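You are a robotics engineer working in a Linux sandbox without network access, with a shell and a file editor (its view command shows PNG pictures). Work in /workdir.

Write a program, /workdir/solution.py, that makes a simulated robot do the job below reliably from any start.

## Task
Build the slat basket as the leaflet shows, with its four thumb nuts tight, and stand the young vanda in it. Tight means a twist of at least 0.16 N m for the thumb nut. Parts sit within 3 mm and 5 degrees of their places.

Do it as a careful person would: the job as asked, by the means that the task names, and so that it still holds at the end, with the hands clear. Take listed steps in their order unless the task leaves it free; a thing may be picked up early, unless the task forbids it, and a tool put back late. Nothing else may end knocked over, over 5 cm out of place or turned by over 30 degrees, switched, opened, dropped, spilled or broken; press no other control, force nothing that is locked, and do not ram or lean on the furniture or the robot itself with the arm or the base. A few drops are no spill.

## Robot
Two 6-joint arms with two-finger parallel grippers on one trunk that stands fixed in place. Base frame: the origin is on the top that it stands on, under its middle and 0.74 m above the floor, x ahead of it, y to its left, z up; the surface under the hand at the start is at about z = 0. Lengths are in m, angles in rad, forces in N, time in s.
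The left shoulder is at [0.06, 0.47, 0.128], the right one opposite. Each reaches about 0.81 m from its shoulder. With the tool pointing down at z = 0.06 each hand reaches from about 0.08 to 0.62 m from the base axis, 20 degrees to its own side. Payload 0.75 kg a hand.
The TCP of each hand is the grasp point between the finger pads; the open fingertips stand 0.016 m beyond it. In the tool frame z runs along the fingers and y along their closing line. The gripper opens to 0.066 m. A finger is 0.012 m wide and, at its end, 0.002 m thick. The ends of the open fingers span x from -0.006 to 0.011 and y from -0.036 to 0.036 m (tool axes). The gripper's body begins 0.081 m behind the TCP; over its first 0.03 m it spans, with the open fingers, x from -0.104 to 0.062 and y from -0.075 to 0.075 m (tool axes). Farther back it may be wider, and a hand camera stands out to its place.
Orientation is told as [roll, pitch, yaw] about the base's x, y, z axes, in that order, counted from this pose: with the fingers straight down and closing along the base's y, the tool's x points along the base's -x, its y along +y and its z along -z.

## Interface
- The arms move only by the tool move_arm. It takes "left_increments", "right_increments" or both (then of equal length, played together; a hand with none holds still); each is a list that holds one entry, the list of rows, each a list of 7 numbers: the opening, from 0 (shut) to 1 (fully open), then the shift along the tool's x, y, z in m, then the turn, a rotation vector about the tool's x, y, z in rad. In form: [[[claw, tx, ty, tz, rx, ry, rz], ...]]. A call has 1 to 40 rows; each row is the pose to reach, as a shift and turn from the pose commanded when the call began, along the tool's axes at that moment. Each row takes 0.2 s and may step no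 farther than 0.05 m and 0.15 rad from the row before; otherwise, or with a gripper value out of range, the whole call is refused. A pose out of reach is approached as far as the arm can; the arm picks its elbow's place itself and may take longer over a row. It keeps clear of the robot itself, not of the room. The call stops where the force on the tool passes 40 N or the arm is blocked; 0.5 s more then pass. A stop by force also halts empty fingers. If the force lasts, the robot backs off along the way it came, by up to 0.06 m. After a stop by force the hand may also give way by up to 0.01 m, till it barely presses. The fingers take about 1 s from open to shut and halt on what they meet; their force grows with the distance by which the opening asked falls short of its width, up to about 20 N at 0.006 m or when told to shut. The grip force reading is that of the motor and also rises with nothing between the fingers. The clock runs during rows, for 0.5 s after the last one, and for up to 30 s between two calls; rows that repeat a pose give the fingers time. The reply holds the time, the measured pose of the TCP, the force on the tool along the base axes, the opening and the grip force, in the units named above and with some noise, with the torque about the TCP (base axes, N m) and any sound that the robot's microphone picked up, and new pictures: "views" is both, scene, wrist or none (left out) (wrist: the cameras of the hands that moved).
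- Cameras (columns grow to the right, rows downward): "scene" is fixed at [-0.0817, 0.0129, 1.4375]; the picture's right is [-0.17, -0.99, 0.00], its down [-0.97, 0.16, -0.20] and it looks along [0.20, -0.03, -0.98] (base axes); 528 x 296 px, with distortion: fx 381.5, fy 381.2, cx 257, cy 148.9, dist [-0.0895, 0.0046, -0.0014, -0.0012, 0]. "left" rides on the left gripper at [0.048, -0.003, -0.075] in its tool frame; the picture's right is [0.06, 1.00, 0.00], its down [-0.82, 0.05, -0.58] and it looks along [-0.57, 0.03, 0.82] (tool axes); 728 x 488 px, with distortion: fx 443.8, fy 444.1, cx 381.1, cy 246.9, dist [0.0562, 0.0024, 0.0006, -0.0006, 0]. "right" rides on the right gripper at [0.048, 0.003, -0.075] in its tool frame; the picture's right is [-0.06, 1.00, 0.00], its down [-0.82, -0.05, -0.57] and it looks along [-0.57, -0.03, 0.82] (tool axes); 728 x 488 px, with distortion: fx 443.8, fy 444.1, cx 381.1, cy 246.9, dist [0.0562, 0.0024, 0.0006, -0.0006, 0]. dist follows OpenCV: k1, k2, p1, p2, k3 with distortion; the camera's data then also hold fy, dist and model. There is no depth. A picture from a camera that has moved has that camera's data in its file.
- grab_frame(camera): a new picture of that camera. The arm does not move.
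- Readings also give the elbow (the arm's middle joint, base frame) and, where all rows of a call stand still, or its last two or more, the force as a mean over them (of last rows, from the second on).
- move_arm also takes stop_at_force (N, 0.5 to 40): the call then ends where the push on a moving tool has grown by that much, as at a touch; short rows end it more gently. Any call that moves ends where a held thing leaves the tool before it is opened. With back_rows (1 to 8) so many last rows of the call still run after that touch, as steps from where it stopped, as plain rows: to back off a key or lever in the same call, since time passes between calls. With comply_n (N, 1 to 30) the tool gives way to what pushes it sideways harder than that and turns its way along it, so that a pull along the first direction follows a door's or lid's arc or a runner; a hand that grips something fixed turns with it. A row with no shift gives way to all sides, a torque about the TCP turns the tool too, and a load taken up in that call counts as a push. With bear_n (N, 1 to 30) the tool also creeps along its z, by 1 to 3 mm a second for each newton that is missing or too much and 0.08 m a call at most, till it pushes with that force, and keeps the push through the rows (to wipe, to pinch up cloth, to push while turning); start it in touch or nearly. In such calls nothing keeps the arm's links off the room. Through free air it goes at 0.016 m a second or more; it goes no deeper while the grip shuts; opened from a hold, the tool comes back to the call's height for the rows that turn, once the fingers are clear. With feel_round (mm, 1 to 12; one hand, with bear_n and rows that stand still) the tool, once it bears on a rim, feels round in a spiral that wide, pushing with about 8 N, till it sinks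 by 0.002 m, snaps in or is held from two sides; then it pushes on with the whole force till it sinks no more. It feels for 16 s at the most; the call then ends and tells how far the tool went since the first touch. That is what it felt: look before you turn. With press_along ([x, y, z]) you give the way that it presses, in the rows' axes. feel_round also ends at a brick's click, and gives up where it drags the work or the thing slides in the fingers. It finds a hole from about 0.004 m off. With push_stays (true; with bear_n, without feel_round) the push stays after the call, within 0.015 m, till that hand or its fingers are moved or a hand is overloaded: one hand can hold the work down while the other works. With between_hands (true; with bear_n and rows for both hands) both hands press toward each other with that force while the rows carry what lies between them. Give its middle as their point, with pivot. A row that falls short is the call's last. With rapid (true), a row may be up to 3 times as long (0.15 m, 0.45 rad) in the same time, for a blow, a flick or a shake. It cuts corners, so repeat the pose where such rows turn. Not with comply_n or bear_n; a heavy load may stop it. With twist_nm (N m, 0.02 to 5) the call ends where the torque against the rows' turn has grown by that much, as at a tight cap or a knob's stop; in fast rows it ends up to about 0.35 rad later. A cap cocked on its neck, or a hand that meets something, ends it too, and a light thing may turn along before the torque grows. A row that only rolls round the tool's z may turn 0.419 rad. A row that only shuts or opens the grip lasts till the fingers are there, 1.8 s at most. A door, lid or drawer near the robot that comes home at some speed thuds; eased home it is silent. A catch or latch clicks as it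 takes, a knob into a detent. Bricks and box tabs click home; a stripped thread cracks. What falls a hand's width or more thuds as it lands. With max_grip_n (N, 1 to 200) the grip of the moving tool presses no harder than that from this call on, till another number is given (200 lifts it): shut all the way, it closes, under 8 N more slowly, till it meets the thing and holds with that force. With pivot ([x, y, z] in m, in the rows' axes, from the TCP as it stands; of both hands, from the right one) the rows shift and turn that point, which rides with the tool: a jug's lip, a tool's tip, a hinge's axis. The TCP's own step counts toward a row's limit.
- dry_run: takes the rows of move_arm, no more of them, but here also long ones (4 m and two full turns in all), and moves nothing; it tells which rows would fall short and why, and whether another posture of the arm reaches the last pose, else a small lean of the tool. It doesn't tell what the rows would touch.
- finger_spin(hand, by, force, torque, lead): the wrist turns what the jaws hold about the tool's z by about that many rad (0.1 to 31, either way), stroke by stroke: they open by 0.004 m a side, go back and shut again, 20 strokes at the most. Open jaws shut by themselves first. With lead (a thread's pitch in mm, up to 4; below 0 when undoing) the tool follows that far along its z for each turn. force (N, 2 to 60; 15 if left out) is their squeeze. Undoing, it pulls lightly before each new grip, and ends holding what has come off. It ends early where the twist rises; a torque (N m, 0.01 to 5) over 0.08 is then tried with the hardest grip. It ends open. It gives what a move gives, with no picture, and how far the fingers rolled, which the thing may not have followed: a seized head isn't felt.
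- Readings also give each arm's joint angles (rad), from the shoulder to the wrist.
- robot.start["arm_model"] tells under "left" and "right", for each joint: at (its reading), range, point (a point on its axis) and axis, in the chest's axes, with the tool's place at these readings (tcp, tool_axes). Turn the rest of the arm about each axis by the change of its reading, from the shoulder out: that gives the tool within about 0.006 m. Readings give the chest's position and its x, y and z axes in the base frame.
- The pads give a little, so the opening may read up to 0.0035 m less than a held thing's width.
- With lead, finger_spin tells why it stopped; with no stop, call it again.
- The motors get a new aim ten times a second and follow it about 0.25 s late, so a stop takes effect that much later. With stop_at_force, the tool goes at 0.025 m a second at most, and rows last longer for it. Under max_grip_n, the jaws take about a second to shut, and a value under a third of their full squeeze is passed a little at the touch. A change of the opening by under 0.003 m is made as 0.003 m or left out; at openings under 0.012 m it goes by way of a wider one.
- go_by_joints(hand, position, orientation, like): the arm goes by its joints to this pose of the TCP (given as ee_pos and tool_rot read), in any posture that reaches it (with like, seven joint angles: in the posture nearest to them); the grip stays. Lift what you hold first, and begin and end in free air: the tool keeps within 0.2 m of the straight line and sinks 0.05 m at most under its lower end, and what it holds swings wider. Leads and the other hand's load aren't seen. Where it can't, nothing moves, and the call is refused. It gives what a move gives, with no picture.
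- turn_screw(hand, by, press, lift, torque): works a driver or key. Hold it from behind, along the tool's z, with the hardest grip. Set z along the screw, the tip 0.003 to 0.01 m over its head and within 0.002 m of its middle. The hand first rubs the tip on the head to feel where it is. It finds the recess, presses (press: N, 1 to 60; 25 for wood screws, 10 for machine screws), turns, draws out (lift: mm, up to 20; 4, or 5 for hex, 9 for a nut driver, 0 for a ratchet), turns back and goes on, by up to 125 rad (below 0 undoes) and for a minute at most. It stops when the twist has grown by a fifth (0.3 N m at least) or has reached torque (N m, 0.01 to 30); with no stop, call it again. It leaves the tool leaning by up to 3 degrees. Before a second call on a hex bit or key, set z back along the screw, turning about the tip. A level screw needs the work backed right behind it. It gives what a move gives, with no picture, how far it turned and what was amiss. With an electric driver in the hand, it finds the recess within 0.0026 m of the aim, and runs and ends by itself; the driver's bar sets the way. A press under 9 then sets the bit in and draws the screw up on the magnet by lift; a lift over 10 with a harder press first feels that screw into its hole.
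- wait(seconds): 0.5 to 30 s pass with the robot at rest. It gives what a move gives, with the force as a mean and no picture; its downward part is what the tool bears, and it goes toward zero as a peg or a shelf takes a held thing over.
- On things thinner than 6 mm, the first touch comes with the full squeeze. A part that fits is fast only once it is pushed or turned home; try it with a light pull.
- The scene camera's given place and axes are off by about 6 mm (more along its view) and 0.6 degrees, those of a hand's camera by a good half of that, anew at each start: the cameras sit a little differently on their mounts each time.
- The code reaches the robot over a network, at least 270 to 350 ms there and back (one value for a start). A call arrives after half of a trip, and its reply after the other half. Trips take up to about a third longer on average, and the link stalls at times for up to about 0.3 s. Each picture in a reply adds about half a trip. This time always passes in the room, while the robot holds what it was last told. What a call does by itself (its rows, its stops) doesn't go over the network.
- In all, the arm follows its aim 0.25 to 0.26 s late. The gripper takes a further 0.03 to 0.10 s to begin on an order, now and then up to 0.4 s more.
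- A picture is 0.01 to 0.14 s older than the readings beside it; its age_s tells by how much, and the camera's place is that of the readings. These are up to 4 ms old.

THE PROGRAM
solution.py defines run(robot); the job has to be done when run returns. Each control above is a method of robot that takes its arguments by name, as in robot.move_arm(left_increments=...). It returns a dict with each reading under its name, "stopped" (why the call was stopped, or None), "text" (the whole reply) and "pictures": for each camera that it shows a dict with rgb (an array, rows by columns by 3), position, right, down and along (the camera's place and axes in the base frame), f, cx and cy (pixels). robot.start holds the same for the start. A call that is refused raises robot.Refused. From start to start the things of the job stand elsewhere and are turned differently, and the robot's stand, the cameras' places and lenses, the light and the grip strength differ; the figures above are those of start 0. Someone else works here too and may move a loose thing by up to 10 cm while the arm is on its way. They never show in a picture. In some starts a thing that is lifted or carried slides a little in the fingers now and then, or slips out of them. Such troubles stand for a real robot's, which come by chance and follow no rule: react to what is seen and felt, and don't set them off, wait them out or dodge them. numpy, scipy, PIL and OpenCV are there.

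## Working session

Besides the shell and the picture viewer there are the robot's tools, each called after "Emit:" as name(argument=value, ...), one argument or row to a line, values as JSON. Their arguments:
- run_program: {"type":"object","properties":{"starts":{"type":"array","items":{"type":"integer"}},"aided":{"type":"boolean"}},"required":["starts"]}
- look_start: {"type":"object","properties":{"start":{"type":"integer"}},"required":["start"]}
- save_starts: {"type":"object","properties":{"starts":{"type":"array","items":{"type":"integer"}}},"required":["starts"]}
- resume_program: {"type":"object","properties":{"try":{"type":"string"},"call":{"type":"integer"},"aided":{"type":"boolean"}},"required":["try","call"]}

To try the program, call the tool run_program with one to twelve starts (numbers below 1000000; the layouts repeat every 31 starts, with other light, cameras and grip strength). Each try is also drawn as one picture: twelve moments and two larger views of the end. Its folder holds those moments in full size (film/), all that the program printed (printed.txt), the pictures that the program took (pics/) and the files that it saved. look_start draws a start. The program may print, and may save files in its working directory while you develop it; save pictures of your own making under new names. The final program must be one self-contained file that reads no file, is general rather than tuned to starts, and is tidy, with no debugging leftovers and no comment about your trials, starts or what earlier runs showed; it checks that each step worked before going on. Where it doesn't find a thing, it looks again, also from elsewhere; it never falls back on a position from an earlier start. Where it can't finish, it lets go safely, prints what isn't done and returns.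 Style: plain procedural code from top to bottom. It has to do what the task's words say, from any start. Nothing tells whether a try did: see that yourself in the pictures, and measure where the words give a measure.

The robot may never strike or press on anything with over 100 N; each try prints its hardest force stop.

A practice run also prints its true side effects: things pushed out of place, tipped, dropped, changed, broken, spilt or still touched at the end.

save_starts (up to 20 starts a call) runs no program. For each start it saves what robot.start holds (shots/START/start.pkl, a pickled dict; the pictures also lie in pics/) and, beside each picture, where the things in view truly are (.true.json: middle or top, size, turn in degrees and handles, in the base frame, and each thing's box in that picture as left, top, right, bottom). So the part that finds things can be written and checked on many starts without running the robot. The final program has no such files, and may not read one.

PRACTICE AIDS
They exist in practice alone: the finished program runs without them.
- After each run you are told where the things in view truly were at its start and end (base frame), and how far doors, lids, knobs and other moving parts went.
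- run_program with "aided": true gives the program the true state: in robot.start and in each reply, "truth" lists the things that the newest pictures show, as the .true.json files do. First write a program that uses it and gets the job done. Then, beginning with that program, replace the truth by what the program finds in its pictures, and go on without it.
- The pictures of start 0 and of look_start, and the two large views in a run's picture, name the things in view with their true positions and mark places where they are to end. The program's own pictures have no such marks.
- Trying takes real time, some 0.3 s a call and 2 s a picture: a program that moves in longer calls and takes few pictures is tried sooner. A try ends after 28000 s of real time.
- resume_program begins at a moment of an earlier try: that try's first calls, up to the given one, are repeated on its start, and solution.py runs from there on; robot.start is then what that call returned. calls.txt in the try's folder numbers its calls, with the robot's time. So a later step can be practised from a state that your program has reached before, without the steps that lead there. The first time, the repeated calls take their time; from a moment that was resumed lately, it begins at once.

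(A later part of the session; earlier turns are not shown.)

```bash
cd /workdir; cat dev/m_est.py dev/m_plan.py dev/m_move.py
```

```text
from m_shape import *

# ---------------------------------------------------------------- what is known: the arms' errors and the things' places
# One Gaussian holds, for each arm, six joint offsets, four flex gains and the camera's mount, then x, y and yaw of each thing.

ARM_SPREAD = np.array([.02, .02, .02, .03, .04, .04] + [.02, .02, .05, .05] + [.002, .002, .004, .005, .005, .005])
ARM_SLOT = {'left': slice(0, 16), 'right': slice(16, 32)}
SLOTS = 48
PICTURE_SPREAD = np.diag(np.array([.0003] * 3 + [.0012] * 3) ** 2)
FIT_SPREAD = np.diag(np.array([.00015] * 3 + [.01, .003, .001]) ** 2)


def new_belief():
    return np.zeros(32 + 3 * SLOTS), np.diag(np.r_[ARM_SPREAD, ARM_SPREAD, np.ones(3 * SLOTS)] ** 2)


def gravity_loads(side, q):
    """Rough gravity torques on the second to the fifth joint."""
    shoulder, elbow, wrist, tcp = arm_frames(side, q)
    masses = [elbow[..., :3, 3], wrist[..., :3, 3], (wrist[..., :3, 3] + tcp[..., :3, 3]) / 2]
    joints = [(shoulder, 1, masses), (elbow, 1, masses[1:]), (elbow @ shift(z=FOREARM), 2, masses[2:]), (wrist, 1, masses[2:])]
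    return np.stack([sum((np.cross(m - T[..., :3, 3], [0, 0, -1]) * T[..., :3, axis]).sum(-1) for m in loads) / len(loads) for T, axis, loads in joints], -1)


def joint_errors(side, q, errors):
    flex = gravity_loads(side, q) * errors[..., 6:10]
    return errors[..., :6] + np.concatenate([0 * flex[..., :1], flex, 0 * flex[..., :1]], -1)


def true_pose(job, side, q):
    return forward(side, q + joint_errors(side, q, job.mean[ARM_SLOT[side]]))


def joints_for(job, side, T):
    """The joint readings at which the TCP truly has the pose T."""
    q = solve_joints(side, T)
    return q - joint_errors(side, q, job.mean[ARM_SLOT[side]])


def camera_mount(side, errors):
    return MOUNT[side] @ twist_pose(errors[10:])


def camera_pose(view, errors):
    return forward(view.side, view.q + joint_errors(view.side, view.q, errors)) @ camera_mount(view.side, errors)


def camera_of(job, view):
    return view.camera if view.side == 'scene' else camera_pose(view, job.mean[ARM_SLOT[view.side]])


def adjoint(T):
    A = np.zeros((6, 6))
    A[:3, :3] = A[3:, 3:] = T[:3, :3]
    A[:3, 3:] = np.cross(T[:3, 3], T[:3, :3].T).T
    return A


def camera_motion(job, view):
    """The camera's pose and its twist, in its own frame, for a change of each entry of the belief."""
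    errors = job.mean[ARM_SLOT[view.side]]
    camera = camera_pose(view, errors)
    J = np.zeros((6, len(job.mean)))
    J[:, ARM_SLOT[view.side]] = np.array([pose_twist(inverse(camera) @ camera_pose(view, errors + d)) for d in np.eye(16) * 1e-6]).T * 1e6
    return camera, J


def pose_of(job, thing):
    return flat_pose(*job.mean[thing.slot])


def put_thing(job, thing, T, spread=.02):
    """Forgets where the thing was and takes it to be near T."""
    job.mean[thing.slot] = T[0, 3], T[1, 3], yaw_of(T)
    job.cover[thing.slot, :] = job.cover[:, thing.slot] = 0
    job.cover[thing.slot, thing.slot] = np.diag([spread, spread, 10 * spread]) ** 2


def add_thing(job, kind, T):
    taken = [thing.slot.start for thing in job.things]
    first = next(k for k in range(32, len(job.mean), 3) if k not in taken)
    job.things.append(Record(kind=kind, slot=slice(first, first + 3), seen=0, missed=0, tries=0, name=job.names))
    job.names += 1
    put_thing(job, job.things[-1], T)
    return job.things[-1]


def among(thing, things):
    return any(thing is other for other in things)


def drop_thing(job, thing):
    job.things = [other for other in job.things if other is not thing]


def expected(job, camera, motion, thing):
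    """The thing's pose in the camera's frame, how it depends on the belief and on the picture's own error, and its covariance."""
    B = pose_of(job, thing)
    T = inverse(camera) @ B
    A = adjoint(inverse(T))
    J = -A @ motion
    J[:2, thing.slot.start:thing.slot.start + 2] = B[:2, :2].T
    J[5, thing.slot.start + 2] = 1
    return T, J, A, J @ job.cover @ J.T + A @ PICTURE_SPREAD @ A.T + FIT_SPREAD


def absorb(job, J, miss, noise):
    PJ = job.cover @ J.T
    gain = np.linalg.solve(J @ PJ + noise, PJ.T).T
    job.mean += gain @ miss
    job.cover -= gain @ PJ.T
    job.cover = (job.cover + job.cover.T) / 2


def surprise(fit, T, spread):
    miss = fit.offset - pose_twist(inverse(fit.T) @ T)
    return miss, miss @ np.linalg.solve(spread + fit.cover, miss)


def learn(job, view, sightings):
    """Updates the belief from the things fitted in one picture; a thing far from where it was expected has been moved."""
    camera, motion = camera_motion(job, view)
    rows = []
    for thing, fit in sightings:
        for _ in range(2):
            T, J, A, spread = expected(job, camera, motion, thing)
            miss, size = surprise(fit, T, spread)
            if size < 30:
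                rows.append((J, miss, A, fit.cover + FIT_SPREAD))
                break
            put_thing(job, thing, camera @ fit.T)
        thing.seen, thing.missed = thing.seen + 1, 0
    if rows:
        J, miss, A, noise = zip(*rows)
        absorb(job, np.vstack(J), np.concatenate(miss), block_diag(*noise) + np.vstack(A) @ PICTURE_SPREAD @ np.vstack(A).T)


def learn_mount(job, view):
    """The fingers' outline tells how the camera sits on the hand."""
    slot = np.arange(len(job.mean))[ARM_SLOT[view.side]][10:]
    mount = MOUNT[view.side] @ twist_pose(job.mean[slot])
    A = adjoint(mount)
    bare = Record(**{**vars(view), 'masked': np.zeros_like(view.masked)})
    fit = fit_edges(bare, finger_shape(view.width), inverse(mount), A @ np.diag(ARM_SPREAD[10:] ** 2) @ A.T, reach=36)
    if fit and fit.support > .8:
        J = np.zeros((6, len(job.mean)))
        J[:, slot] = -A
        absorb(job, J, surprise(fit, inverse(mount), np.eye(6))[0], 2 * fit.cover + np.diag([.0003] * 3 + [.006] * 3) ** 2)
        return True
    return False


def hand_view(job, reply, side):
    view = plain_view(reply['pictures'][side])
    view.side, view.q, view.width = side, solve_joints(side, read_pose(reply, side)), reply[side + '_grip_width']
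    hide_fingers(job, view)
    return view


def hide_fingers(job, view):
    view.masked = finger_mask(view, camera_mount(view.side, job.mean[ARM_SLOT[view.side]]), view.width)


def scene_view(picture):
    view = plain_view(picture)
    view.side, view.camera = 'scene', given_camera(picture)
    return view
from m_est import *

# ---------------------------------------------------------------- keeping clear: the hand as solids, the room as balls

TRAVEL_GAP, ABOVE_ALL, ROOM_HALF_WIDTH, SHELF_DEPTH = .02, .215, .69, .36
LEAFLET_HALF_WIDTH, LEAFLET_TALL, LEAFLET_LEAN = .213, .32, .42


def frustum(z0, first, z1, second):
    """Outward planes and corners of the solid between two rectangles (x from, x to, y from, y to), z0 > z1."""
    planes = [[0, 0, 1, -z0], [0, 0, -1, z1]]
    for k in range(4):
        slope = (second[k] - first[k]) / (z1 - z0)
        planes.append(np.array([k < 2, k >= 2, -slope, slope * z0 - first[k]]) * (-1, 1)[k % 2] / np.hypot(1, slope))
    return np.array(planes), np.array([[r[i], r[j], z] for z, r in ((z0, first), (z1, second)) for i in (0, 1) for j in (2, 3)])


def block(x0, x1, y0, y1, z0, z1):
    return frustum(z1, (x0, x1, y0, y1), z0, (x0, x1, y0, y1))


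def moved_solid(solid, T):
    return solid[0] @ inverse(T), carry(T, solid[1])


HAND_BODY = [block(-.021, .024, -.078, .078, -.102, -.073), block(.042, .065, -.012, .012, -.095, -.072), block(.02, .045, -.008, .008, -.092, -.08),
             block(-.112, -.035, -.028, .028, -.145, -.096), block(-.038, .038, -.038, .038, -.235, -.09)]
FINGER = [frustum(.0165, (-.003, .01, 0, .003), -.045, (-.027, .031, .002, .029)), block(-.027, .031, .002, .029, -.074, -.045)]
SOLIDS = {'pale': [block(-.075, .075, -.008, .008, 0, SLAT_TALL)], 'nut': [block(-.011, .011, -.011, .011, 0, NUT_TALL)],
          'strap': [block(-.075, .075, -.008, .008, 0, STRAP_TALL), block(-.027, .027, -.002, .002, 0, .061)],
          'vanda': [block(-.027, .027, -.027, .027, 0, .05), block(-.083, .083, -.016, .016, .115, .2)]}
SOLIDS['dark'] = SOLIDS['pale']


def hand_solids(opening, load=None):
    fingers = [moved_solid(part, np.diag([1., sign, 1, 1]) @ shift(y=opening / 2)) for part in FINGER for sign in (-1, 1)]
    return HAND_BODY + fingers + ([moved_solid(part, load.pose) for part in SOLIDS[load.kind]] if load else [])


def chain(a, b, radius, step=None):
    count = int(norm(np.subtract(b, a)) / (step or radius)) + 2
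    return np.c_[np.linspace(a, b, count), np.full(count, radius)]


def moved_balls(balls, T):
    return np.c_[carry(T, balls[:, :3]), balls[:, 3]]


SLAT_BALLS = chain((-.067, 0, .0055), (.067, 0, .0055), .009)
BALLS = {'pale': SLAT_BALLS, 'dark': SLAT_BALLS, 'nut': np.array([[0, 0, .002, .0135]]),
         'strap': np.vstack([chain((-.068, 0, -.005), (.068, 0, -.005), .01)] + [chain(a, b, .0025, .007) for a, b in zip(HOOP, HOOP[1:])]),
         'vanda': np.vstack([[[0, 0, .022, .031]], chain((0, 0, .05), (0, 0, .15), .0075)]
                            + [chain((0, 0, .128), (side * x, 0, z), .012) for x, z in ((.045, .142), (.05, .168), (.032, .185), (.01, .19)) for side in (-1, 1)]
                            + [chain((side * .045, 0, .142), (side * .072, 0, .142), .012) for side in (-1, 1)]),
         'base': np.vstack([moved_balls(SLAT_BALLS, shift(y=y)) for y in (-PITCH, PITCH)]
                           + [moved_balls(SLAT_BALLS, flat_pose(x, 0, np.pi / 2, SLAT_TALL)) for x in (-.029, 0, .029)]
                           + [chain((x, y, .016), (x, y, ROD_TOP - .0025), .0025, .007) for x, y in CORNERS])}
FIXTURES = np.vstack([[[0, 0, .02, .055], [-.005, 0, .07, .042]], chain((-.02, 0, .1), (-.05, 0, .7), .028)]
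                     + [np.array([[0, 0, -.2, .232], [0, 0, .04, .066], [0, 0, .12, .06], [-.1, 0, 0, .06]]) + [*at[:2], 0, 0] for at in SHOULDER.values()])


def leaflet_balls(T):
    edge = LEAFLET_HALF_WIDTH - .018
    rows = [chain((0, -edge, up), (0, edge, up), .02, .022) for up in np.linspace(.005, LEAFLET_TALL - .015, 15)]
    foot = [chain((.03, y, -.01), (.16, y, -.01), .02) for y in (-edge, edge)]
    return moved_balls(np.vstack([moved_balls(np.vstack(rows), turn(1, LEAFLET_LEAN) @ shift(x=.018)), *foot]), T)


def true_frames(job, side, q):
    return arm_frames(side, q + joint_errors(side, q, job.mean[ARM_SLOT[side]]))


def arm_balls(job, arm):
    shoulder, elbow, wrist, tcp = true_frames(job, arm.side, arm.q)
    hand = [chain((0, 0, 0), (0, 0, -.06), .035), chain((0, -.045, -.105), (0, .045, -.105), .04), chain((.04, 0, -.095), (-.075, 0, -.125), .04), chain((0, 0, -.14), (0, 0, -.2), .055)]
    return np.vstack([chain(shoulder[:3, 3], elbow[:3, 3], .055), chain(elbow[:3, 3], wrist[:3, 3], .05), moved_balls(np.vstack(hand), tcp)])


def other_arm(job, arm):
    return job.arms[SIDES[arm.side == 'left']]


def room_balls(job, skip=()):
    """Balls that fill everything standing on the table."""
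    things = [thing for thing in job.things if not among(thing, skip)]
    balls = [FIXTURES, job.leaflet_balls] + [moved_balls(BALLS[thing.kind], pose_of(job, thing)) for thing in things]
    if among(job.base, things):
        balls += [moved_balls(BALLS[kind], pose_of(job, job.base) @ seat) for kind, seat in job.placed]
    return np.vstack(balls)


def gap_to_segment(a, b, balls):
    way, offset = (b - a)[:, None], balls[:, :3] - a[:, None]
    along = np.clip((offset * way).sum(-1) / (way * way).sum(-1), 0, 1)
    return (norm(offset - along[..., None] * way) - balls[:, 3]).min(1, initial=1.)


def clearance(job, side, q, solids, balls, floor=0.):
    """For each row of joints, the least distance of the hand's solids and the arm from the balls, the table and the walls."""
    shoulder, elbow, wrist, tcp = true_frames(job, side, np.atleast_2d(q))
    planes, corners = np.array([solid[0] for solid in solids], np.float32), carry(tcp, np.vstack([solid[1] for solid in solids]))
    low, high = corners.min((0, 1)) - .04, corners.max((0, 1)) + .04
    near = balls[((balls[:, :3] + balls[:, 3:] > low) & (balls[:, :3] - balls[:, 3:] < high)).all(1)]
    local = carry(inverse(tcp), near[:, :3]).astype(np.float32)
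    beyond = [np.maximum(*[local @ planes[:, j, :3].T + planes[:, j, 3] for j in (k, k + 1)]) for k in (0, 2, 4)]
    depth = np.sqrt(sum(np.maximum(b, 0) ** 2 for b in beyond)) + np.minimum(np.max(beyond, 0), 0)
    tall = balls[(balls[:, 2] + balls[:, 3] > .07) & (norm(balls[:, :2] - SHOULDER[side][:2]) > .01)]
    room = carry(inverse(job.room), corners)
    return np.min([(depth - near[:, 3:]).min((1, 2), initial=.04), corners[..., 2].min(1) - floor,
                   ROOM_HALF_WIDTH - np.abs(room[..., 1]).max(1), SHELF_DEPTH - room[..., 0].max(1),
                   gap_to_segment(shoulder[:, :3, 3], elbow[:, :3, 3], tall) - .06, gap_to_segment(elbow[:, :3, 3], wrist[:, :3, 3], tall) - .04], 0)


def dense_path(side, path, step=.012):
    rows = [path[:1]]
    for a, b in zip(path, path[1:]):
        rows.append(np.linspace(a, b, int(np.abs(b - a) @ [.45, .45, .3, .2, .2, .1] / step) + 2)[1:])
    return np.vstack(rows)


def route(job, arm, goal, floor=0.):
    """Joint waypoints to the goal that keep the travel gap, less only near the ends; None where there is no way."""
    solids, start = hand_solids(max(arm.opening, arm.width), arm.load), arm.q
    balls = np.vstack([room_balls(job), arm_balls(job, other_arm(job, arm))])
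    ends = clearance(job, arm.side, np.array([start, goal]), solids, balls, floor) - .0015
    lifts = job.dice.normal([0, -.3, 0, 0, 0, 0], [.15, .25, .3, .1, .1, .2], (330, 2, 6)) * np.linspace(.15, 1.4, 330)[:, None, None]
    lifts[..., 4] -= lifts[..., 1] + lifts[..., 2]
    shares = np.sort(np.clip(job.dice.uniform(-.3, 1.3, (330, 2, 1)), 0, 1), 1)
    vias = start + shares * (goal - start) + lifts
    for via in [vias[0, :0]] + [via[k % 3 == 1:2 - (k % 3 == 2)] for k, via in enumerate(vias) if joint_room(via).min() > .03]:
        path = np.vstack([start, via, goal])
        q = dense_path(arm.side, path)
        run = np.r_[0, np.cumsum(norm(np.diff(forward(arm.side, q)[:, :3, 3], axis=0)))]
        need = np.minimum(TRAVEL_GAP, np.minimum(ends[0] + .15 * run, ends[1] + .15 * (run[-1] - run)))
        if all((clearance(job, arm.side, q[k::4], solids, balls, floor) >= need[k::4]).all() for k in range(min(4, len(q)))):
            return path[1:]
    return None


def blocked_sight(job, eye, points, skip=()):
    """Which points lie behind something tall."""
    balls = room_balls(job, skip)
    return gap_to_segment(np.broadcast_to(eye, points.shape), points, balls[balls[:, 2] + balls[:, 3] > .04]) < .004
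from m_plan import *

# ---------------------------------------------------------------- moving an arm

START_SAG = np.array([0., -.012, -.008, 0., 0., 0.])
START_PLAY = np.array([.0025, .012, .009, .003, .004, .004])


def new_arm(side):
    return Record(side=side, q=None, command=None, edge=np.zeros(6), sag=START_SAG.copy(), play=START_PLAY.copy(),
                  opening=FULL_OPEN, width=FULL_OPEN, force=np.zeros(3), load=None, parked=False, view=None)


def take_readings(job, reply):
    for arm in job.arms.values():
        arm.q = solve_joints(arm.side, read_pose(reply, arm.side))
        arm.width, arm.force = reply[arm.side + '_grip_width'], np.array(reply[arm.side + '_force'])
        if arm.side in reply.get('pictures', {}):
            arm.view = hand_view(job, reply, arm.side)
    return reply


def play_rows(job, arm, commands, **options):
    """Sends joint commands, one for each row, as increments of the tool."""
    origin = inverse(forward(arm.side, arm.command))
    rows = [[arm.opening / FULL_OPEN, *map(float, pose_twist(origin @ T))] for T in forward(arm.side, np.array(commands))]
    options[arm.side + '_increments'] = [rows]
    reply = take_readings(job, job.robot.move_arm(**options))
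    arm.command, arm.parked = commands[-1], False
    if reply['stopped']:
        log('STOPPED', reply['stopped'])  #D
        forget_command(arm)
    return reply


def forget_command(arm):
    arm.command, arm.edge = arm.q + arm.sag, np.zeros(6)


def fix_command(job, arm, q):
    """A short move by joints makes the commanded pose known exactly."""
    T = forward(arm.side, q + arm.sag)
    rpy = Rotation.from_matrix((T @ DOWN)[:3, :3]).as_euler('xyz')
    take_readings(job, job.robot.go_by_joints(hand=arm.side, position=T[:3, 3].tolist(), orientation=rpy.tolist()))
    arm.command, arm.edge = q + arm.sag, np.zeros(6)


def spaced(side, path, step):
    """Resamples a joint path into rows no longer than step, easing in and out."""
    fine = np.vstack([np.linspace(a, b, 12, endpoint=False) for a, b in zip(path, path[1:])] + [path[-1]])
    T = forward(side, fine)
    spin = Rotation.from_matrix((inverse(T[:-1]) @ T[1:])[:, :3, :3]).magnitude()
    length = np.r_[0, np.cumsum(np.maximum(norm(np.diff(T[:, :3, 3], axis=0)) / step, spin / min(.105, 4 * step)) + 1e-9)]
    count = int(length[-1] + 1.9) if length[-1] > .5 else 1
    pace = np.ones(count)
    pace[[0, -1]] = .5
    marks = np.cumsum(pace) / pace.sum() * length[-1]
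    return np.stack([np.interp(marks, length, fine[:, j]) for j in range(6)], 1)


def follow(job, arm, path, step=.032, look=False, free=True, **options):
    """Takes the arm's readings along a joint path, leading each joint by its friction."""
    rows = spaced(arm.side, np.vstack([arm.q, path]), step)
    parts = np.array_split(rows, (len(rows) + 33) // 34)
    for part in parts:
        last = part is parts[-1]
        commands, before, begin = [], arm.q, arm.q
        for q in part:
            arm.edge = np.clip(arm.edge + (q - before) / .0006, -1, 1)
            commands.append(q + arm.sag + arm.edge * arm.play)
            before = q
        reply = play_rows(job, arm, commands + commands[-1:] * (last + (last and look)), views='wrist' if look and last else 'none', **options)
        if reply['stopped']:
            return False
        if free and last:
            miss = np.clip(part[-1] - arm.q, -.02, .02) * (np.abs(arm.edge) == 1)
            arm.sag += .5 * miss
            arm.play = np.clip(arm.play + .12 * miss * arm.edge * (np.abs(part[-1] - begin) > .004), .5 * START_PLAY, 2 * START_PLAY)
    return True


def nudge(job, arm, change, rows=1, **options):
    """Changes only some joints; the commands of the others stay as they are."""
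    edge = np.where(change == 0, arm.edge, np.sign(change))
    taken_up = arm.command + (edge - arm.edge) * arm.play
    commands, arm.edge = list(np.linspace(taken_up, taken_up + change, rows + 1)[1:]), edge
    return not play_rows(job, arm, commands + commands[-1:], views='none', **options)['stopped']


def set_opening(job, arm, opening, look=False):
    arm.opening = opening
    play_rows(job, arm, [arm.command] * (2 + look), views='wrist' if look else 'none')


def take_picture(job, arm):
    play_rows(job, arm, [arm.command], views='wrist')


def tool_pose(job, arm):
    return true_pose(job, arm.side, arm.q)


def straight(job, arm, T, step=.012, **options):
    """Moves the tool along a straight line to the true pose T."""
    now = tool_pose(job, arm)
    spin = pose_twist(inverse(now) @ T)[3:]
    poses = np.array([shift(*(s * (T - now)[:3, 3])) @ now @ twist_pose(np.r_[0, 0, 0, s * spin]) for s in np.linspace(0, 1, 7)[1:]])
    path = joints_for(job, arm.side, poses)
    path = path[np.isfinite(path).all(1)]
    return len(path) > 0 and follow(job, arm, path, step, **options)


def travel(job, arm, goal, look=False, floor=0., opening=None):
    arm.opening = opening or arm.opening
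    path = route(job, arm, goal, floor)
    if path is None:  #D
        log('NO ROUTE', arm.side, goal)  #D
    return path is not None and follow(job, arm, path, look=look)


def park(job, arm):
    if not arm.parked:
        arm.parked = travel(job, arm, park_joints(arm.side), floor=ABOVE_ALL * (not job.surveyed))


def park_joints(side):
    return solve_joints(side, hand_pose(.3, .36 if side == 'left' else -.36, .33, 0, -.2))
```

```bash
cd /workdir; cat dev/m_find.py dev/m_look.py
```

```text
from m_move import *

# ---------------------------------------------------------------- finding loose things by their holes

TABLE_CORNER, TABLE_CELLS = np.array([-.12, -.68]), (840, 1360)    # a top view with 1 mm cells


def top_pixels(view, camera, z):
    rows, columns = TABLE_CELLS
    x, y = np.meshgrid(np.arange(3.5, rows, 8), np.arange(3.5, columns, 8), indexing='ij')
    points = np.dstack([x / 1000 + TABLE_CORNER[0], y / 1000 + TABLE_CORNER[1], np.full(x.shape, z)])
    seen = carry(inverse(camera), points)
    pixels = np.where((seen[..., 2:] > .3 * norm(seen)[..., None]) & (norm(seen)[..., None] < 2 * camera[2, 3]), project(view, seen), -1e4)
    return cv2.resize(pixels.astype(np.float32), (columns, rows))


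def table_grey(job, views):
    x, y = np.mgrid[.05:.46:.008, -.45:.45:.008]
    colours = []
    for view in views:
        pixels = project(view, carry(inverse(camera_of(job, view)), np.dstack([x, y, 0 * x])))
        colours.append(sample(view.rgb, pixels)[in_sight(view, pixels)])
    return np.median(np.vstack(colours), 0)


def holes_in(view, camera):
    """Pixels of spots that are darker than all round them and about as large as the parts' holes."""
    pixels = top_pixels(view, camera, .01)
    free = cv2.erode(cv2.remap((~view.masked).astype(np.uint8), pixels, None, cv2.INTER_NEAREST), np.ones((11, 11), np.uint8))
    x, y, w, h = cv2.boundingRect(free)
    if min(w, h) < 20:
        return np.zeros((0, 2))
    pixels, free = pixels[y:y + h, x:x + w], free[y:y + h, x:x + w]
    light = cv2.GaussianBlur(np.log(sample(view.rgb[..., 0].astype(np.float32), pixels) + 12), (0, 0), 1)
    around = [np.roll(light, (round(5 * np.cos(a)), round(5 * np.sin(a))), (0, 1)) for a in np.arange(12) * np.pi / 6]
    depth = cv2.GaussianBlur((np.min(around, 0) + np.mean(around, 0)) / 2 - light, (0, 0), 1)
    rows, columns = np.nonzero((depth == cv2.dilate(depth, np.ones((9, 9), np.uint8))) & (depth > .09) & (np.min(around, 0) - light > .07) & (free > 0))
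    found = []
    for k in np.argsort(-depth[rows, columns])[:40]:
        window = np.s_[max(rows[k] - 3, 0):rows[k] + 4, max(columns[k] - 3, 0):columns[k] + 4]
        weight = np.maximum(depth[window] - .3 * depth[rows[k], columns[k]], 0)
        found.append((pixels[window] * weight[..., None]).sum((0, 1)) / weight.sum())
    return np.reshape(found, (-1, 2))


def colour_kind(job, view, T, points):
    """What the colour at these points of a body is like: pale wood or brass, dark wood, or no colour at all."""
    pixels = project(view, carry(T, points))
    pixels = pixels[in_sight(view, pixels, 1)]
    if len(pixels) < 4:
        return None
    red, green, blue = np.median(sample(view.rgb, pixels), 0) / job.grey[view.side] + .02
    if red - blue < .17 * red:
        return 'plain'
    return 'pale' if green - blue > .4 * (red - blue) else 'dark'


BAR_MIDDLE = np.c_[np.r_[-.07, -.068, np.linspace(-.052, -.032, 8), np.linspace(.032, .052, 8), .068, .07], np.zeros(20)]
NUT_FACE = .007 * np.c_[np.cos(np.arange(12) * np.pi / 6), np.sin(np.arange(12) * np.pi / 6)]
FACES = {'pale': (BAR_MIDDLE, SLAT_TALL, ('pale',)), 'dark': (BAR_MIDDLE, SLAT_TALL, ('dark',)),
         'strap': (BAR_MIDDLE, STRAP_TALL, ('plain',)), 'nut': (NUT_FACE, NUT_TALL, ('plain', 'pale'))}


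def looks_like(job, view, T, kind):
    points, z, colours = FACES[kind]
    return colour_kind(job, view, T, np.c_[points, np.full(len(points), z)]) in colours


def bar_from_hole(view, camera, hole, z):
    """The pose of the bar with this hole at one end whose long edges show best."""
    spot = on_plane(camera, pixel_rays(view, hole), z)
    poses = flat_pose(spot[0], spot[1], np.radians(np.arange(0, 360, 1.))) @ shift(x=PITCH)
    along = np.linspace(-.072, .072, 30)
    lines = [np.c_[along, np.full(30, sign * y), np.full(30, z)] for sign in (-1, 1) for y in (.006, .01)]
    lines += [np.c_[np.full(30, x), along / 14, np.full(30, z)] for x in (-.073, -.078)]
    pixels = project(view, carry(inverse(camera) @ poses, np.vstack(lines)))
    colour, seen = sample(view.lab, pixels).reshape(360, 3, 2, 30, 3), in_sight(view, pixels).reshape(360, 3, 2, 30).all(2)
    contrast = np.sqrt(norm(colour[:, :, 0] - colour[:, :, 1])) * seen
    inner = np.sqrt(norm(colour[:, 0, 0] - colour[:, 1, 0])) * seen[:, 0] * seen[:, 1]
    score = ((contrast.sum(2) / (seen.sum(2) + 3)) @ [1, 1, .5] - inner.sum(1) / (seen[:, 0].sum(1) + 3)) * (seen[:, :2].sum((1, 2)) > 14)
    return poses[np.argmax(score)]


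def body_spread(*sizes):
    return np.diag(sizes) ** 2.


def convincing(job, view, fit, kind):
    share, support = {'nut': (.6, .85), 'strap': (.3, .6)}.get(kind, (.22, .68))
    return bool(fit) and fit.support > support and fit.count > share * len(SHAPES[kind][0]) and looks_like(job, view, fit.T, kind)


def candidates(job, view, holes):
    """Slats, straps and nuts that fit the picture round these holes, best first."""
    camera, found = camera_of(job, view), []
    for hole in holes:
        spot = on_plane(camera, pixel_rays(view, hole), NUT_TALL)
        colour = colour_kind(job, view, inverse(camera), spot + np.c_[.8 * NUT_FACE, np.zeros(12)])
        for kind in [kind for kind, face in FACES.items() if colour in face[2]]:
            T = flat_pose(spot[0], spot[1], 0) if kind == 'nut' else bar_from_hole(view, camera, hole, FACES[kind][1])
            fit = fit_edges(view, SHAPES[kind], inverse(camera) @ T, body_spread(.002, .002, .002, .01, .01, .03), reach=5)
            if convincing(job, view, fit, kind) and abs((camera @ fit.T)[2, 3]) < .008:
                found.append((kind, fit))
    kept = []
    for kind, fit in sorted(found, key=lambda item: -item[1].support * item[1].count):
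        if not any(overlap(camera @ fit.T, kind, camera @ other.T, sort) for sort, other in kept):
            kept.append((kind, fit))
    return kept


def spine(T, kind):
    return carry(T, np.c_[np.linspace(-.065, .065, 14) * (kind != 'nut'), np.zeros((14, 2))])[:, :2]


def overlap(A, kind, B, sort):
    return norm(spine(A, kind)[:, None] - spine(B, sort)).min() < .013


def base_guesses(job, view):
    """The likeliest poses of the bare base, by matching its outline in a top view of the picture."""
    pixels = top_pixels(view, camera_of(job, view), .02)[1::3, 1::3]
    red, green, blue = np.moveaxis(sample(view.rgb, pixels) / job.grey[view.side], -1, 0)
    wooden = np.clip((red - blue) / (red + .02) / .15 - 1.3, -1, 1)
    wooden = (np.where(green - blue > .35 * (red - blue), wooden, -1) * in_sight(view, pixels)).astype(np.float32)
    grid = np.dstack([*np.mgrid[-38:39, -38:39] * .003, np.zeros((77, 77))])
    yaws, scores = np.radians(np.arange(-90, 90, 4)), []
    for yaw in yaws:
        x, y = np.abs(np.moveaxis(carry(turn(2, -yaw), grid), -1, 0))[:2]
        wood = ((x < .075) & (np.abs(y - PITCH) < .009)) | ((x < .037) & (y < .075))
        pattern = np.where(wood, 1 + 2. * (x > .04), -.8 * ((x < .088) & (y < .088)))
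        scores.append(cv2.filter2D(wooden, -1, pattern.astype(np.float32)))
    scores, guesses = np.array(scores), []
    for _ in range(4):
        k, row, column = np.unravel_index(np.argmax(scores), scores.shape)
        guesses.append(flat_pose(*(TABLE_CORNER + np.array([row, column]) * .003 + .001), yaws[k]))
        scores[np.abs(wrap(yaws - yaws[k], np.pi)) < .3, max(row - 8, 0):row + 9, max(column - 8, 0):column + 9] = -1e9
    return guesses


def search_fit(view, shape, start, spread, tries, enough=.85, screens=()):
    """The best of several fits begun at poses scattered round start."""
    best, scatter = None, np.random.default_rng(0).multivariate_normal(np.zeros(6), spread, tries)
    for k in range(tries):
        fit = fit_edges(view, shape, start @ twist_pose(scatter[k] * (k > 0)), spread, screens, 16)
        fit = fit and fit_edges(view, shape, fit.T, spread, screens, 6)
        if fit and (best is None or fit.support > best.support):
            best = fit
        if best and best.support > enough:
            break
    return best


def find_base(job, view):
    for T in base_guesses(job, view)[:2]:
        fit = search_fit(view, BASE, inverse(camera_of(job, view)) @ T, body_spread(.004, .004, .012, .04, .04, .04), 25)
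        if fit and fit.count > 300 and fit.support > .75:
            return fit
    return None


def facing_like(job, view, thing, fit):
    """The fit, turned about the vertical as far as the thing's symmetry allows, to match the thing's known yaw."""
    angle = yaw_of(pose_of(job, thing)) - yaw_of(camera_of(job, view) @ fit.T)
    spin = turn(2, angle if thing.kind == 'nut' else angle - wrap(angle, np.pi))
    A = adjoint(inverse(spin))
    return Record(**{**vars(fit), 'T': fit.T @ spin, 'offset': A @ fit.offset, 'cover': A @ fit.cover @ A.T})


def inside_basket(job, T):
    return np.abs((inverse(pose_of(job, job.base)) @ T)[:2, 3]).max() < .072


def basket_screens(job, T):
    """What the basket, at T in the camera's frame, hides."""
    return [(BASE[1], T)] + [(SHAPES[kind][1], T @ seat) for kind, seat in job.placed if kind != 'nut']


def note_things(job, view):
    """Enters the loose parts that the picture shows, and counts against those that it should show and doesn't."""
    (camera, motion), sightings, absent = camera_motion(job, view), [], []
    eye, screens = camera[:3, 3], basket_screens(job, inverse(camera) @ pose_of(job, job.base))
    for thing in loose_parts(job):
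        T, _, _, spread = expected(job, camera, motion, thing)
        line = np.c_[spine(pose_of(job, thing), thing.kind), np.full(14, .01)]
        shown = in_sight(view, project(view, carry(inverse(camera), line)), 12) & (norm(line - eye) < 1.8 * eye[2])
        shown[shown] = ~blocked_sight(job, eye, line[shown], [thing])
        if shown.mean() > .4:
            fit = fit_edges(view, SHAPES[thing.kind], T, 4 * spread + body_spread(.001, .001, .0005, .005, .005, .01), screens, reach=7)
            if convincing(job, view, fit, thing.kind) and (thing.kind == 'nut' or fit.matched[np.abs(fit.points[:, 0]) > .056].sum() > 14):
                sightings.append((thing, fit))
            elif shown.all():
                absent.append(thing)
    holes = holes_in(view, camera)
    spots = on_plane(camera, pixel_rays(view, holes), .012)
    known = np.vstack([np.full((1, 2), 9.)] + [spine(camera @ fit.T, thing.kind) for thing, fit in sightings])
    fresh = (norm(spots[:, None, :2] - known).min(1) > .014) & ~blocked_sight(job, eye, spots, loose_parts(job))
    for kind, fit in candidates(job, view, holes[fresh]):
        T = camera @ fit.T
        if not inside_basket(job, T) and not any(overlap(T, kind, camera @ other.T, thing.kind) for thing, other in sightings):
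            same = [thing for thing in job.things if thing.kind == kind and norm((pose_of(job, thing) - T)[:2, 3]) < .016]
            thing = same[0] if same else add_thing(job, kind, T)
            sightings.append((thing, facing_like(job, view, thing, fit)))
    learn(job, view, sightings)
    found = [thing for thing, _ in sightings]
    for thing in loose_parts(job):
        if not among(thing, found):
            thing.missed += among(thing, absent)
            covered = any(overlap(pose_of(job, thing), thing.kind, pose_of(job, other), other.kind) for other in found if other.kind != 'nut')
            if thing.missed > (thing.seen > 1) or covered:
                log('forget', thing.kind, thing.name, thing.seen, covered, pose_of(job, thing)[:2, 3] * 1000)  #D
                drop_thing(job, thing)
    return found


def loose_parts(job):
    return [thing for thing in job.things if thing.kind in FACES]


def find_leaflet(job, view):
    """The middle of the leaflet's lower edge, counted from the base: there the table gives way to a bright sheet."""
    x, y = np.mgrid[.1:.36:.003, -.39:.39:.003]
    light = np.log(sample(view.lab[..., 0], project(view, carry(inverse(view.camera) @ job.room, np.dstack([x, y, 0 * x])))) + 5)
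    rise = np.clip(np.roll(light, -2, 0) - np.roll(light, 2, 0), 0, .15)[2:-25].astype(np.float32)
    aside = np.abs(np.arange(-85, 86)[None] * .003)
    score = cv2.filter2D(rise, -1, np.where(aside < LEAFLET_HALF_WIDTH, 1, -1).astype(np.float32))
    row, column = np.unravel_index(np.argmax(score * (np.abs(y[0]) < .13)), score.shape)
    return np.array([x[row + 2, 0], y[0, column]])


def green_of(job, view):
    red, green, blue = np.moveaxis(cv2.GaussianBlur(view.rgb / job.grey[view.side], (0, 0), 1), -1, 0)
    return np.clip((green - np.maximum(red, blue)) / (green + .06) / .08 - 1.5, -1, 1).astype(np.float32)


def green_votes(job, views, points, blur=0):
    """For each point, how green the pictures are there, summed over those that show it."""
    votes = np.zeros(points.shape[:-1])
    for view in views:
        if not hasattr(view, 'green'):
            view.green = green_of(job, view)
        seen = carry(inverse(camera_of(job, view)), points)
        pixels = project(view, seen)
        votes += sample(cv2.GaussianBlur(view.green, (0, 0), blur) if blur else view.green, pixels) * (in_sight(view, pixels) & (seen[..., 2] > .05))
    return votes


def find_vanda(job, views):
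    """The pose of the vanda from its green stem over the root ball and its fan of leaves; None if the pictures don't agree on one."""
    x, y = np.mgrid[-.1:.7:.006, -.66:.66:.006]
    for span, blur in ((.012, 0), (0, 4)):
        stem = np.mean([green_votes(job, views, np.dstack([x, y, z + 0 * x]), blur) for z in np.linspace(.062, .13, 6)], 0)
        ball = green_votes(job, views, np.dstack([x, y, .02 + 0 * x]), blur)
        best = np.argmax(stem - .3 * np.maximum(ball, 0))
        spot, sure = (x.flat[best], y.flat[best]), stem.flat[best]
        x, y = np.mgrid[-span:span:25j, -span:span:25j] + np.reshape(spot, (2, 1, 1))
    poses = flat_pose(*spot, np.radians(np.arange(180)))
    fan = np.array([[r * np.sin(a), 0, .115 + r * np.cos(a)] for r in (.045, .06, .075) for a in np.linspace(-1, 1, 15)])
    return poses[np.argmax(green_votes(job, views, carry(poses, fan), 3).sum(1))] if sure > .9 else None
from m_find import *

# ---------------------------------------------------------------- looking about

KIT = {'pale': 8, 'dark': 4, 'strap': 2, 'nut': 4, 'vanda': 1}


def free_hand(job, arm):
    """Gets the other arm out of the way."""
    if not other_arm(job, arm).load:
        park(job, other_arm(job, arm))


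def shown_points(job, arm, poses, points, farthest):
    cameras = poses @ camera_mount(arm.side, job.mean[ARM_SLOT[arm.side]])
    seen = carry(inverse(cameras), points)
    return in_sight(job.open_view[arm.side], project(arm.view, seen), 22) & (norm(seen) < farthest) & (seen[..., 2] > .05)


def look_at(job, arm, points, distance, weights=None, leans=(-.55, .1), unlike=(), least=.3, floor=0., haste=.05):
    """Takes a picture from where the open hand's camera shows most of the points; tells which those are."""
    weights, count = np.full(len(points), 1 / len(points)) if weights is None else weights, 900
    poses = hand_pose(0., 0., 0., job.dice.uniform(-np.pi, np.pi, count), job.dice.uniform(*leans, count), job.dice.uniform(-.25, .25, count))
    ray = pixel_rays(arm.view, arm.view.centre * job.dice.uniform([.9, .4], [1.1, 1.1], (count, 2)))
    aim = np.einsum('nij,nj->ni', poses[:, :3, :3], carry(MOUNT[arm.side], distance * ray / norm(ray)[:, None]))
    near = weights * np.exp(-np.maximum(norm(points[:, :2] - SHOULDER[arm.side][:2]), .55) / .05)
    poses[:, :3, 3] = points[job.dice.choice(len(points), count, p=near / near.sum())] - aim
    q = joints_for(job, arm.side, poses)
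    poses, q = poses[joint_room(q) > .1], q[joint_room(q) > .1]
    shown = shown_points(job, arm, poses, points, 1.4 * distance)
    alike = sum(np.exp(-norm(poses[:, :3, 0] - T[:3, 0]) ** 2) + np.exp(-norm((poses[:, :3, 3] - T[:3, 3]) / .12) ** 2) for T in unlike)
    score = shown @ weights - .4 * alike - haste * np.abs(q - arm.q) @ [2, 2, 2, 1, 1, 1]
    balls, solids = room_balls(job), hand_solids(FULL_OPEN)
    for k in np.argsort(-score):
        if shown[k] @ weights > least and clearance(job, arm.side, q[k], solids, balls, floor)[0] > TRAVEL_GAP:
            free_hand(job, arm)
            if travel(job, arm, q[k], True, floor, FULL_OPEN):
                return shown[k]
    return None


def meet_base(job):
    """Finds the base and the leaflet, and gauges both arms on the base."""
    scene = scene_view(job.robot.grab_frame(camera='scene')['pictures']['scene'])
    job.grey['scene'] = table_grey(job, [scene])
    job.base = add_thing(job, 'base', np.eye(4))
    for guess in base_guesses(job, scene):
        put_thing(job, job.base, guess)
        job.room = shift(*guess[:2, 3])
        job.leaflet = find_leaflet(job, scene)
        job.leaflet_balls = leaflet_balls(job.room @ shift(*job.leaflet))
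        log('leaflet', job.leaflet * 1000, 'base', guess[:2, 3] * 1000)  #D
        fits = [base_looks(job, arm) for arm in job.arms.values()]
        if all(fits):
            prior = job.cover.copy()
            for view, fit in 3 * (fits[0] + fits[1]):
                job.cover = prior.copy() if fit is fits[0][0][1] else job.cover
                learn(job, view, [(job.base, facing_like(job, view, job.base, fit))])
            job.room = shift(*job.mean[job.base.slot][:2])
            job.leaflet_balls = leaflet_balls(job.room @ shift(*job.leaflet))
            log('base', job.mean[job.base.slot] * 1000, *[np.degrees(job.mean[ARM_SLOT[s]][:6]) for s in SIDES])  #D
            return True
    return False


def base_looks(job, arm):
    poses, views, fits = [], [], []
    while len(fits) < 3 and len(poses) < len(fits) + 3:
        if look_at(job, arm, carry(pose_of(job, job.base), BASE[0][::9, :3]), .38, leans=(-.5, .3), unlike=poses, floor=ABOVE_ALL) is None:
            break
        poses, views = poses + [tool_pose(job, arm)], views + [arm.view]
        learn_mount(job, arm.view)
        job.grey[arm.side] = table_grey(job, views)
        hide_fingers(job, arm.view)
        fit = find_base(job, arm.view)
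        log('base look', arm.side, *(fit and (fit.count, fit.support) or ()))  #D
        fits += [(arm.view, fit)] * bool(fit)
    return fits


def missing(job):
    """The kinds of which fewer have been found than the job still needs."""
    return [kind for kind, count in KIT.items() if sum(thing.kind == kind for thing in job.things) + sum(sort == kind for sort, _ in job.placed) < count]


def table_cells(job):
    x, y = np.mgrid[-.08:.7:.03, -.63:.64:.03]
    cells = np.c_[x.ravel(), y.ravel(), np.full(x.size, .01)]
    inner = carry(inverse(job.room), cells)
    reach = np.min([norm(cells[:, :2] - at[:2]) for at in SHOULDER.values()], 0)
    balls = np.vstack([FIXTURES, job.leaflet_balls])
    free = (norm(cells[:, None] - balls[:, :3]) > balls[:, 3] + .02).all(1) & ((inner[:, 0] < job.leaflet[0]) | (np.abs(inner[:, 1] - job.leaflet[1]) > LEAFLET_HALF_WIDTH))
    return cells[free & (reach < .66) & (np.abs(inner[:, 1]) < ROOM_HALF_WIDTH - .05) & (inner[:, 0] < .28) & (np.abs(inner[:, :2]).max(1) > .08)]


def survey(job, rounds=3):
    """Looks over the whole table, and again from elsewhere while something is missing."""
    cells, views = table_cells(job), []
    need = np.ones(len(cells))
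    for again in range(rounds):
        for arm in sorted(job.arms.values(), key=lambda arm: arm.parked):
            own = norm(cells[:, :2] - SHOULDER[arm.side][:2]) < norm(cells[:, :2] - SHOULDER[other_arm(job, arm).side][:2]) + .05
            for _ in range(8):
                shown = look_at(job, arm, cells, .44, (need + 1e-6) * own / 100, least=.14, floor=ABOVE_ALL, haste=.012)
                if shown is None:
                    break
                need[shown] *= .12
                views.append(arm.view)
                note_things(job, arm.view)
                if again and not missing(job):
                    return True
        if 'vanda' in missing(job):
            meet_vanda(job, views)
        log('survey', len(views), [(kind, [thing.seen for thing in job.things if thing.kind == kind]) for kind in KIT])  #D
        job.surveyed = True
        if not missing(job):
            return True
        need = np.sqrt(need)
    return False


def meet_vanda(job, views):
    """Places the vanda from these pictures and from closer ones all round it."""
    T, poses = find_vanda(job, views), []
    while T is not None and len(poses) < 3:
        arm = min(job.arms.values(), key=lambda arm: norm(SHOULDER[arm.side] - T[:3, 3]))
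        points = carry(T, BALLS['vanda'][:, :3])
        if look_at(job, arm, points, .3, leans=(-.4, .5), unlike=poses, floor=ABOVE_ALL) is None:
            break
        poses, views = poses + [tool_pose(job, arm)], views + [arm.view]
        T = find_vanda(job, views)
        log('vanda', *(T is not None and (T[:2, 3] * 1000, np.degrees(yaw_of(T))) or ()))  #D
    if T is not None:
        job.things = [thing for thing in job.things if thing is job.base or thing.kind != 'vanda' and (thing.seen > 2 or norm((pose_of(job, thing) - T)[:2, 3]) > .07)]
        add_thing(job, 'vanda', T)
    return T is not None


def basket_fit(job, view, screens=(), doubt=1.):
    """Fits the base where it is expected, with the parts on it hiding some of its edges."""
    T, _, _, spread = expected(job, *camera_motion(job, view), job.base)
    spread = 4 * spread + doubt * body_spread(.0005, .0005, .0003, .002, .002, .004)
    fit = search_fit(view, BASE, T, spread, 1 + 8 * (doubt > 1), .75, basket_screens(job, T)[1:] + list(screens))
    log('basket fit', *(fit and (fit.count, fit.support, pose_twist(inverse(T) @ fit.T) * 1000) or ()))  #D
    return fit if fit and fit.count > 60 and fit.support > .65 else None


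def base_may_have_moved(job, by):
    job.cover[job.base.slot, job.base.slot] += np.diag([by, by, 8 * by]) ** 2


def check_basket(job, arm, focus=None):
    """Looks at the basket till its base has been fitted."""
    poses = []
    for doubt in (2, 30, 300):
        points = carry(pose_of(job, job.base), BASE[0][::12, :3] if focus is None else np.vstack([BASE[0][::24, :3], focus]))
        if look_at(job, arm, points, .27, unlike=poses, leans=(-.55, .2), haste=.12) is None:
            return False
        poses.append(tool_pose(job, arm))
        fit = basket_fit(job, arm.view, doubt=doubt)
        if fit and fit.count > 200:
            learn(job, arm.view, [(job.base, fit)])
            return True
    return False
```

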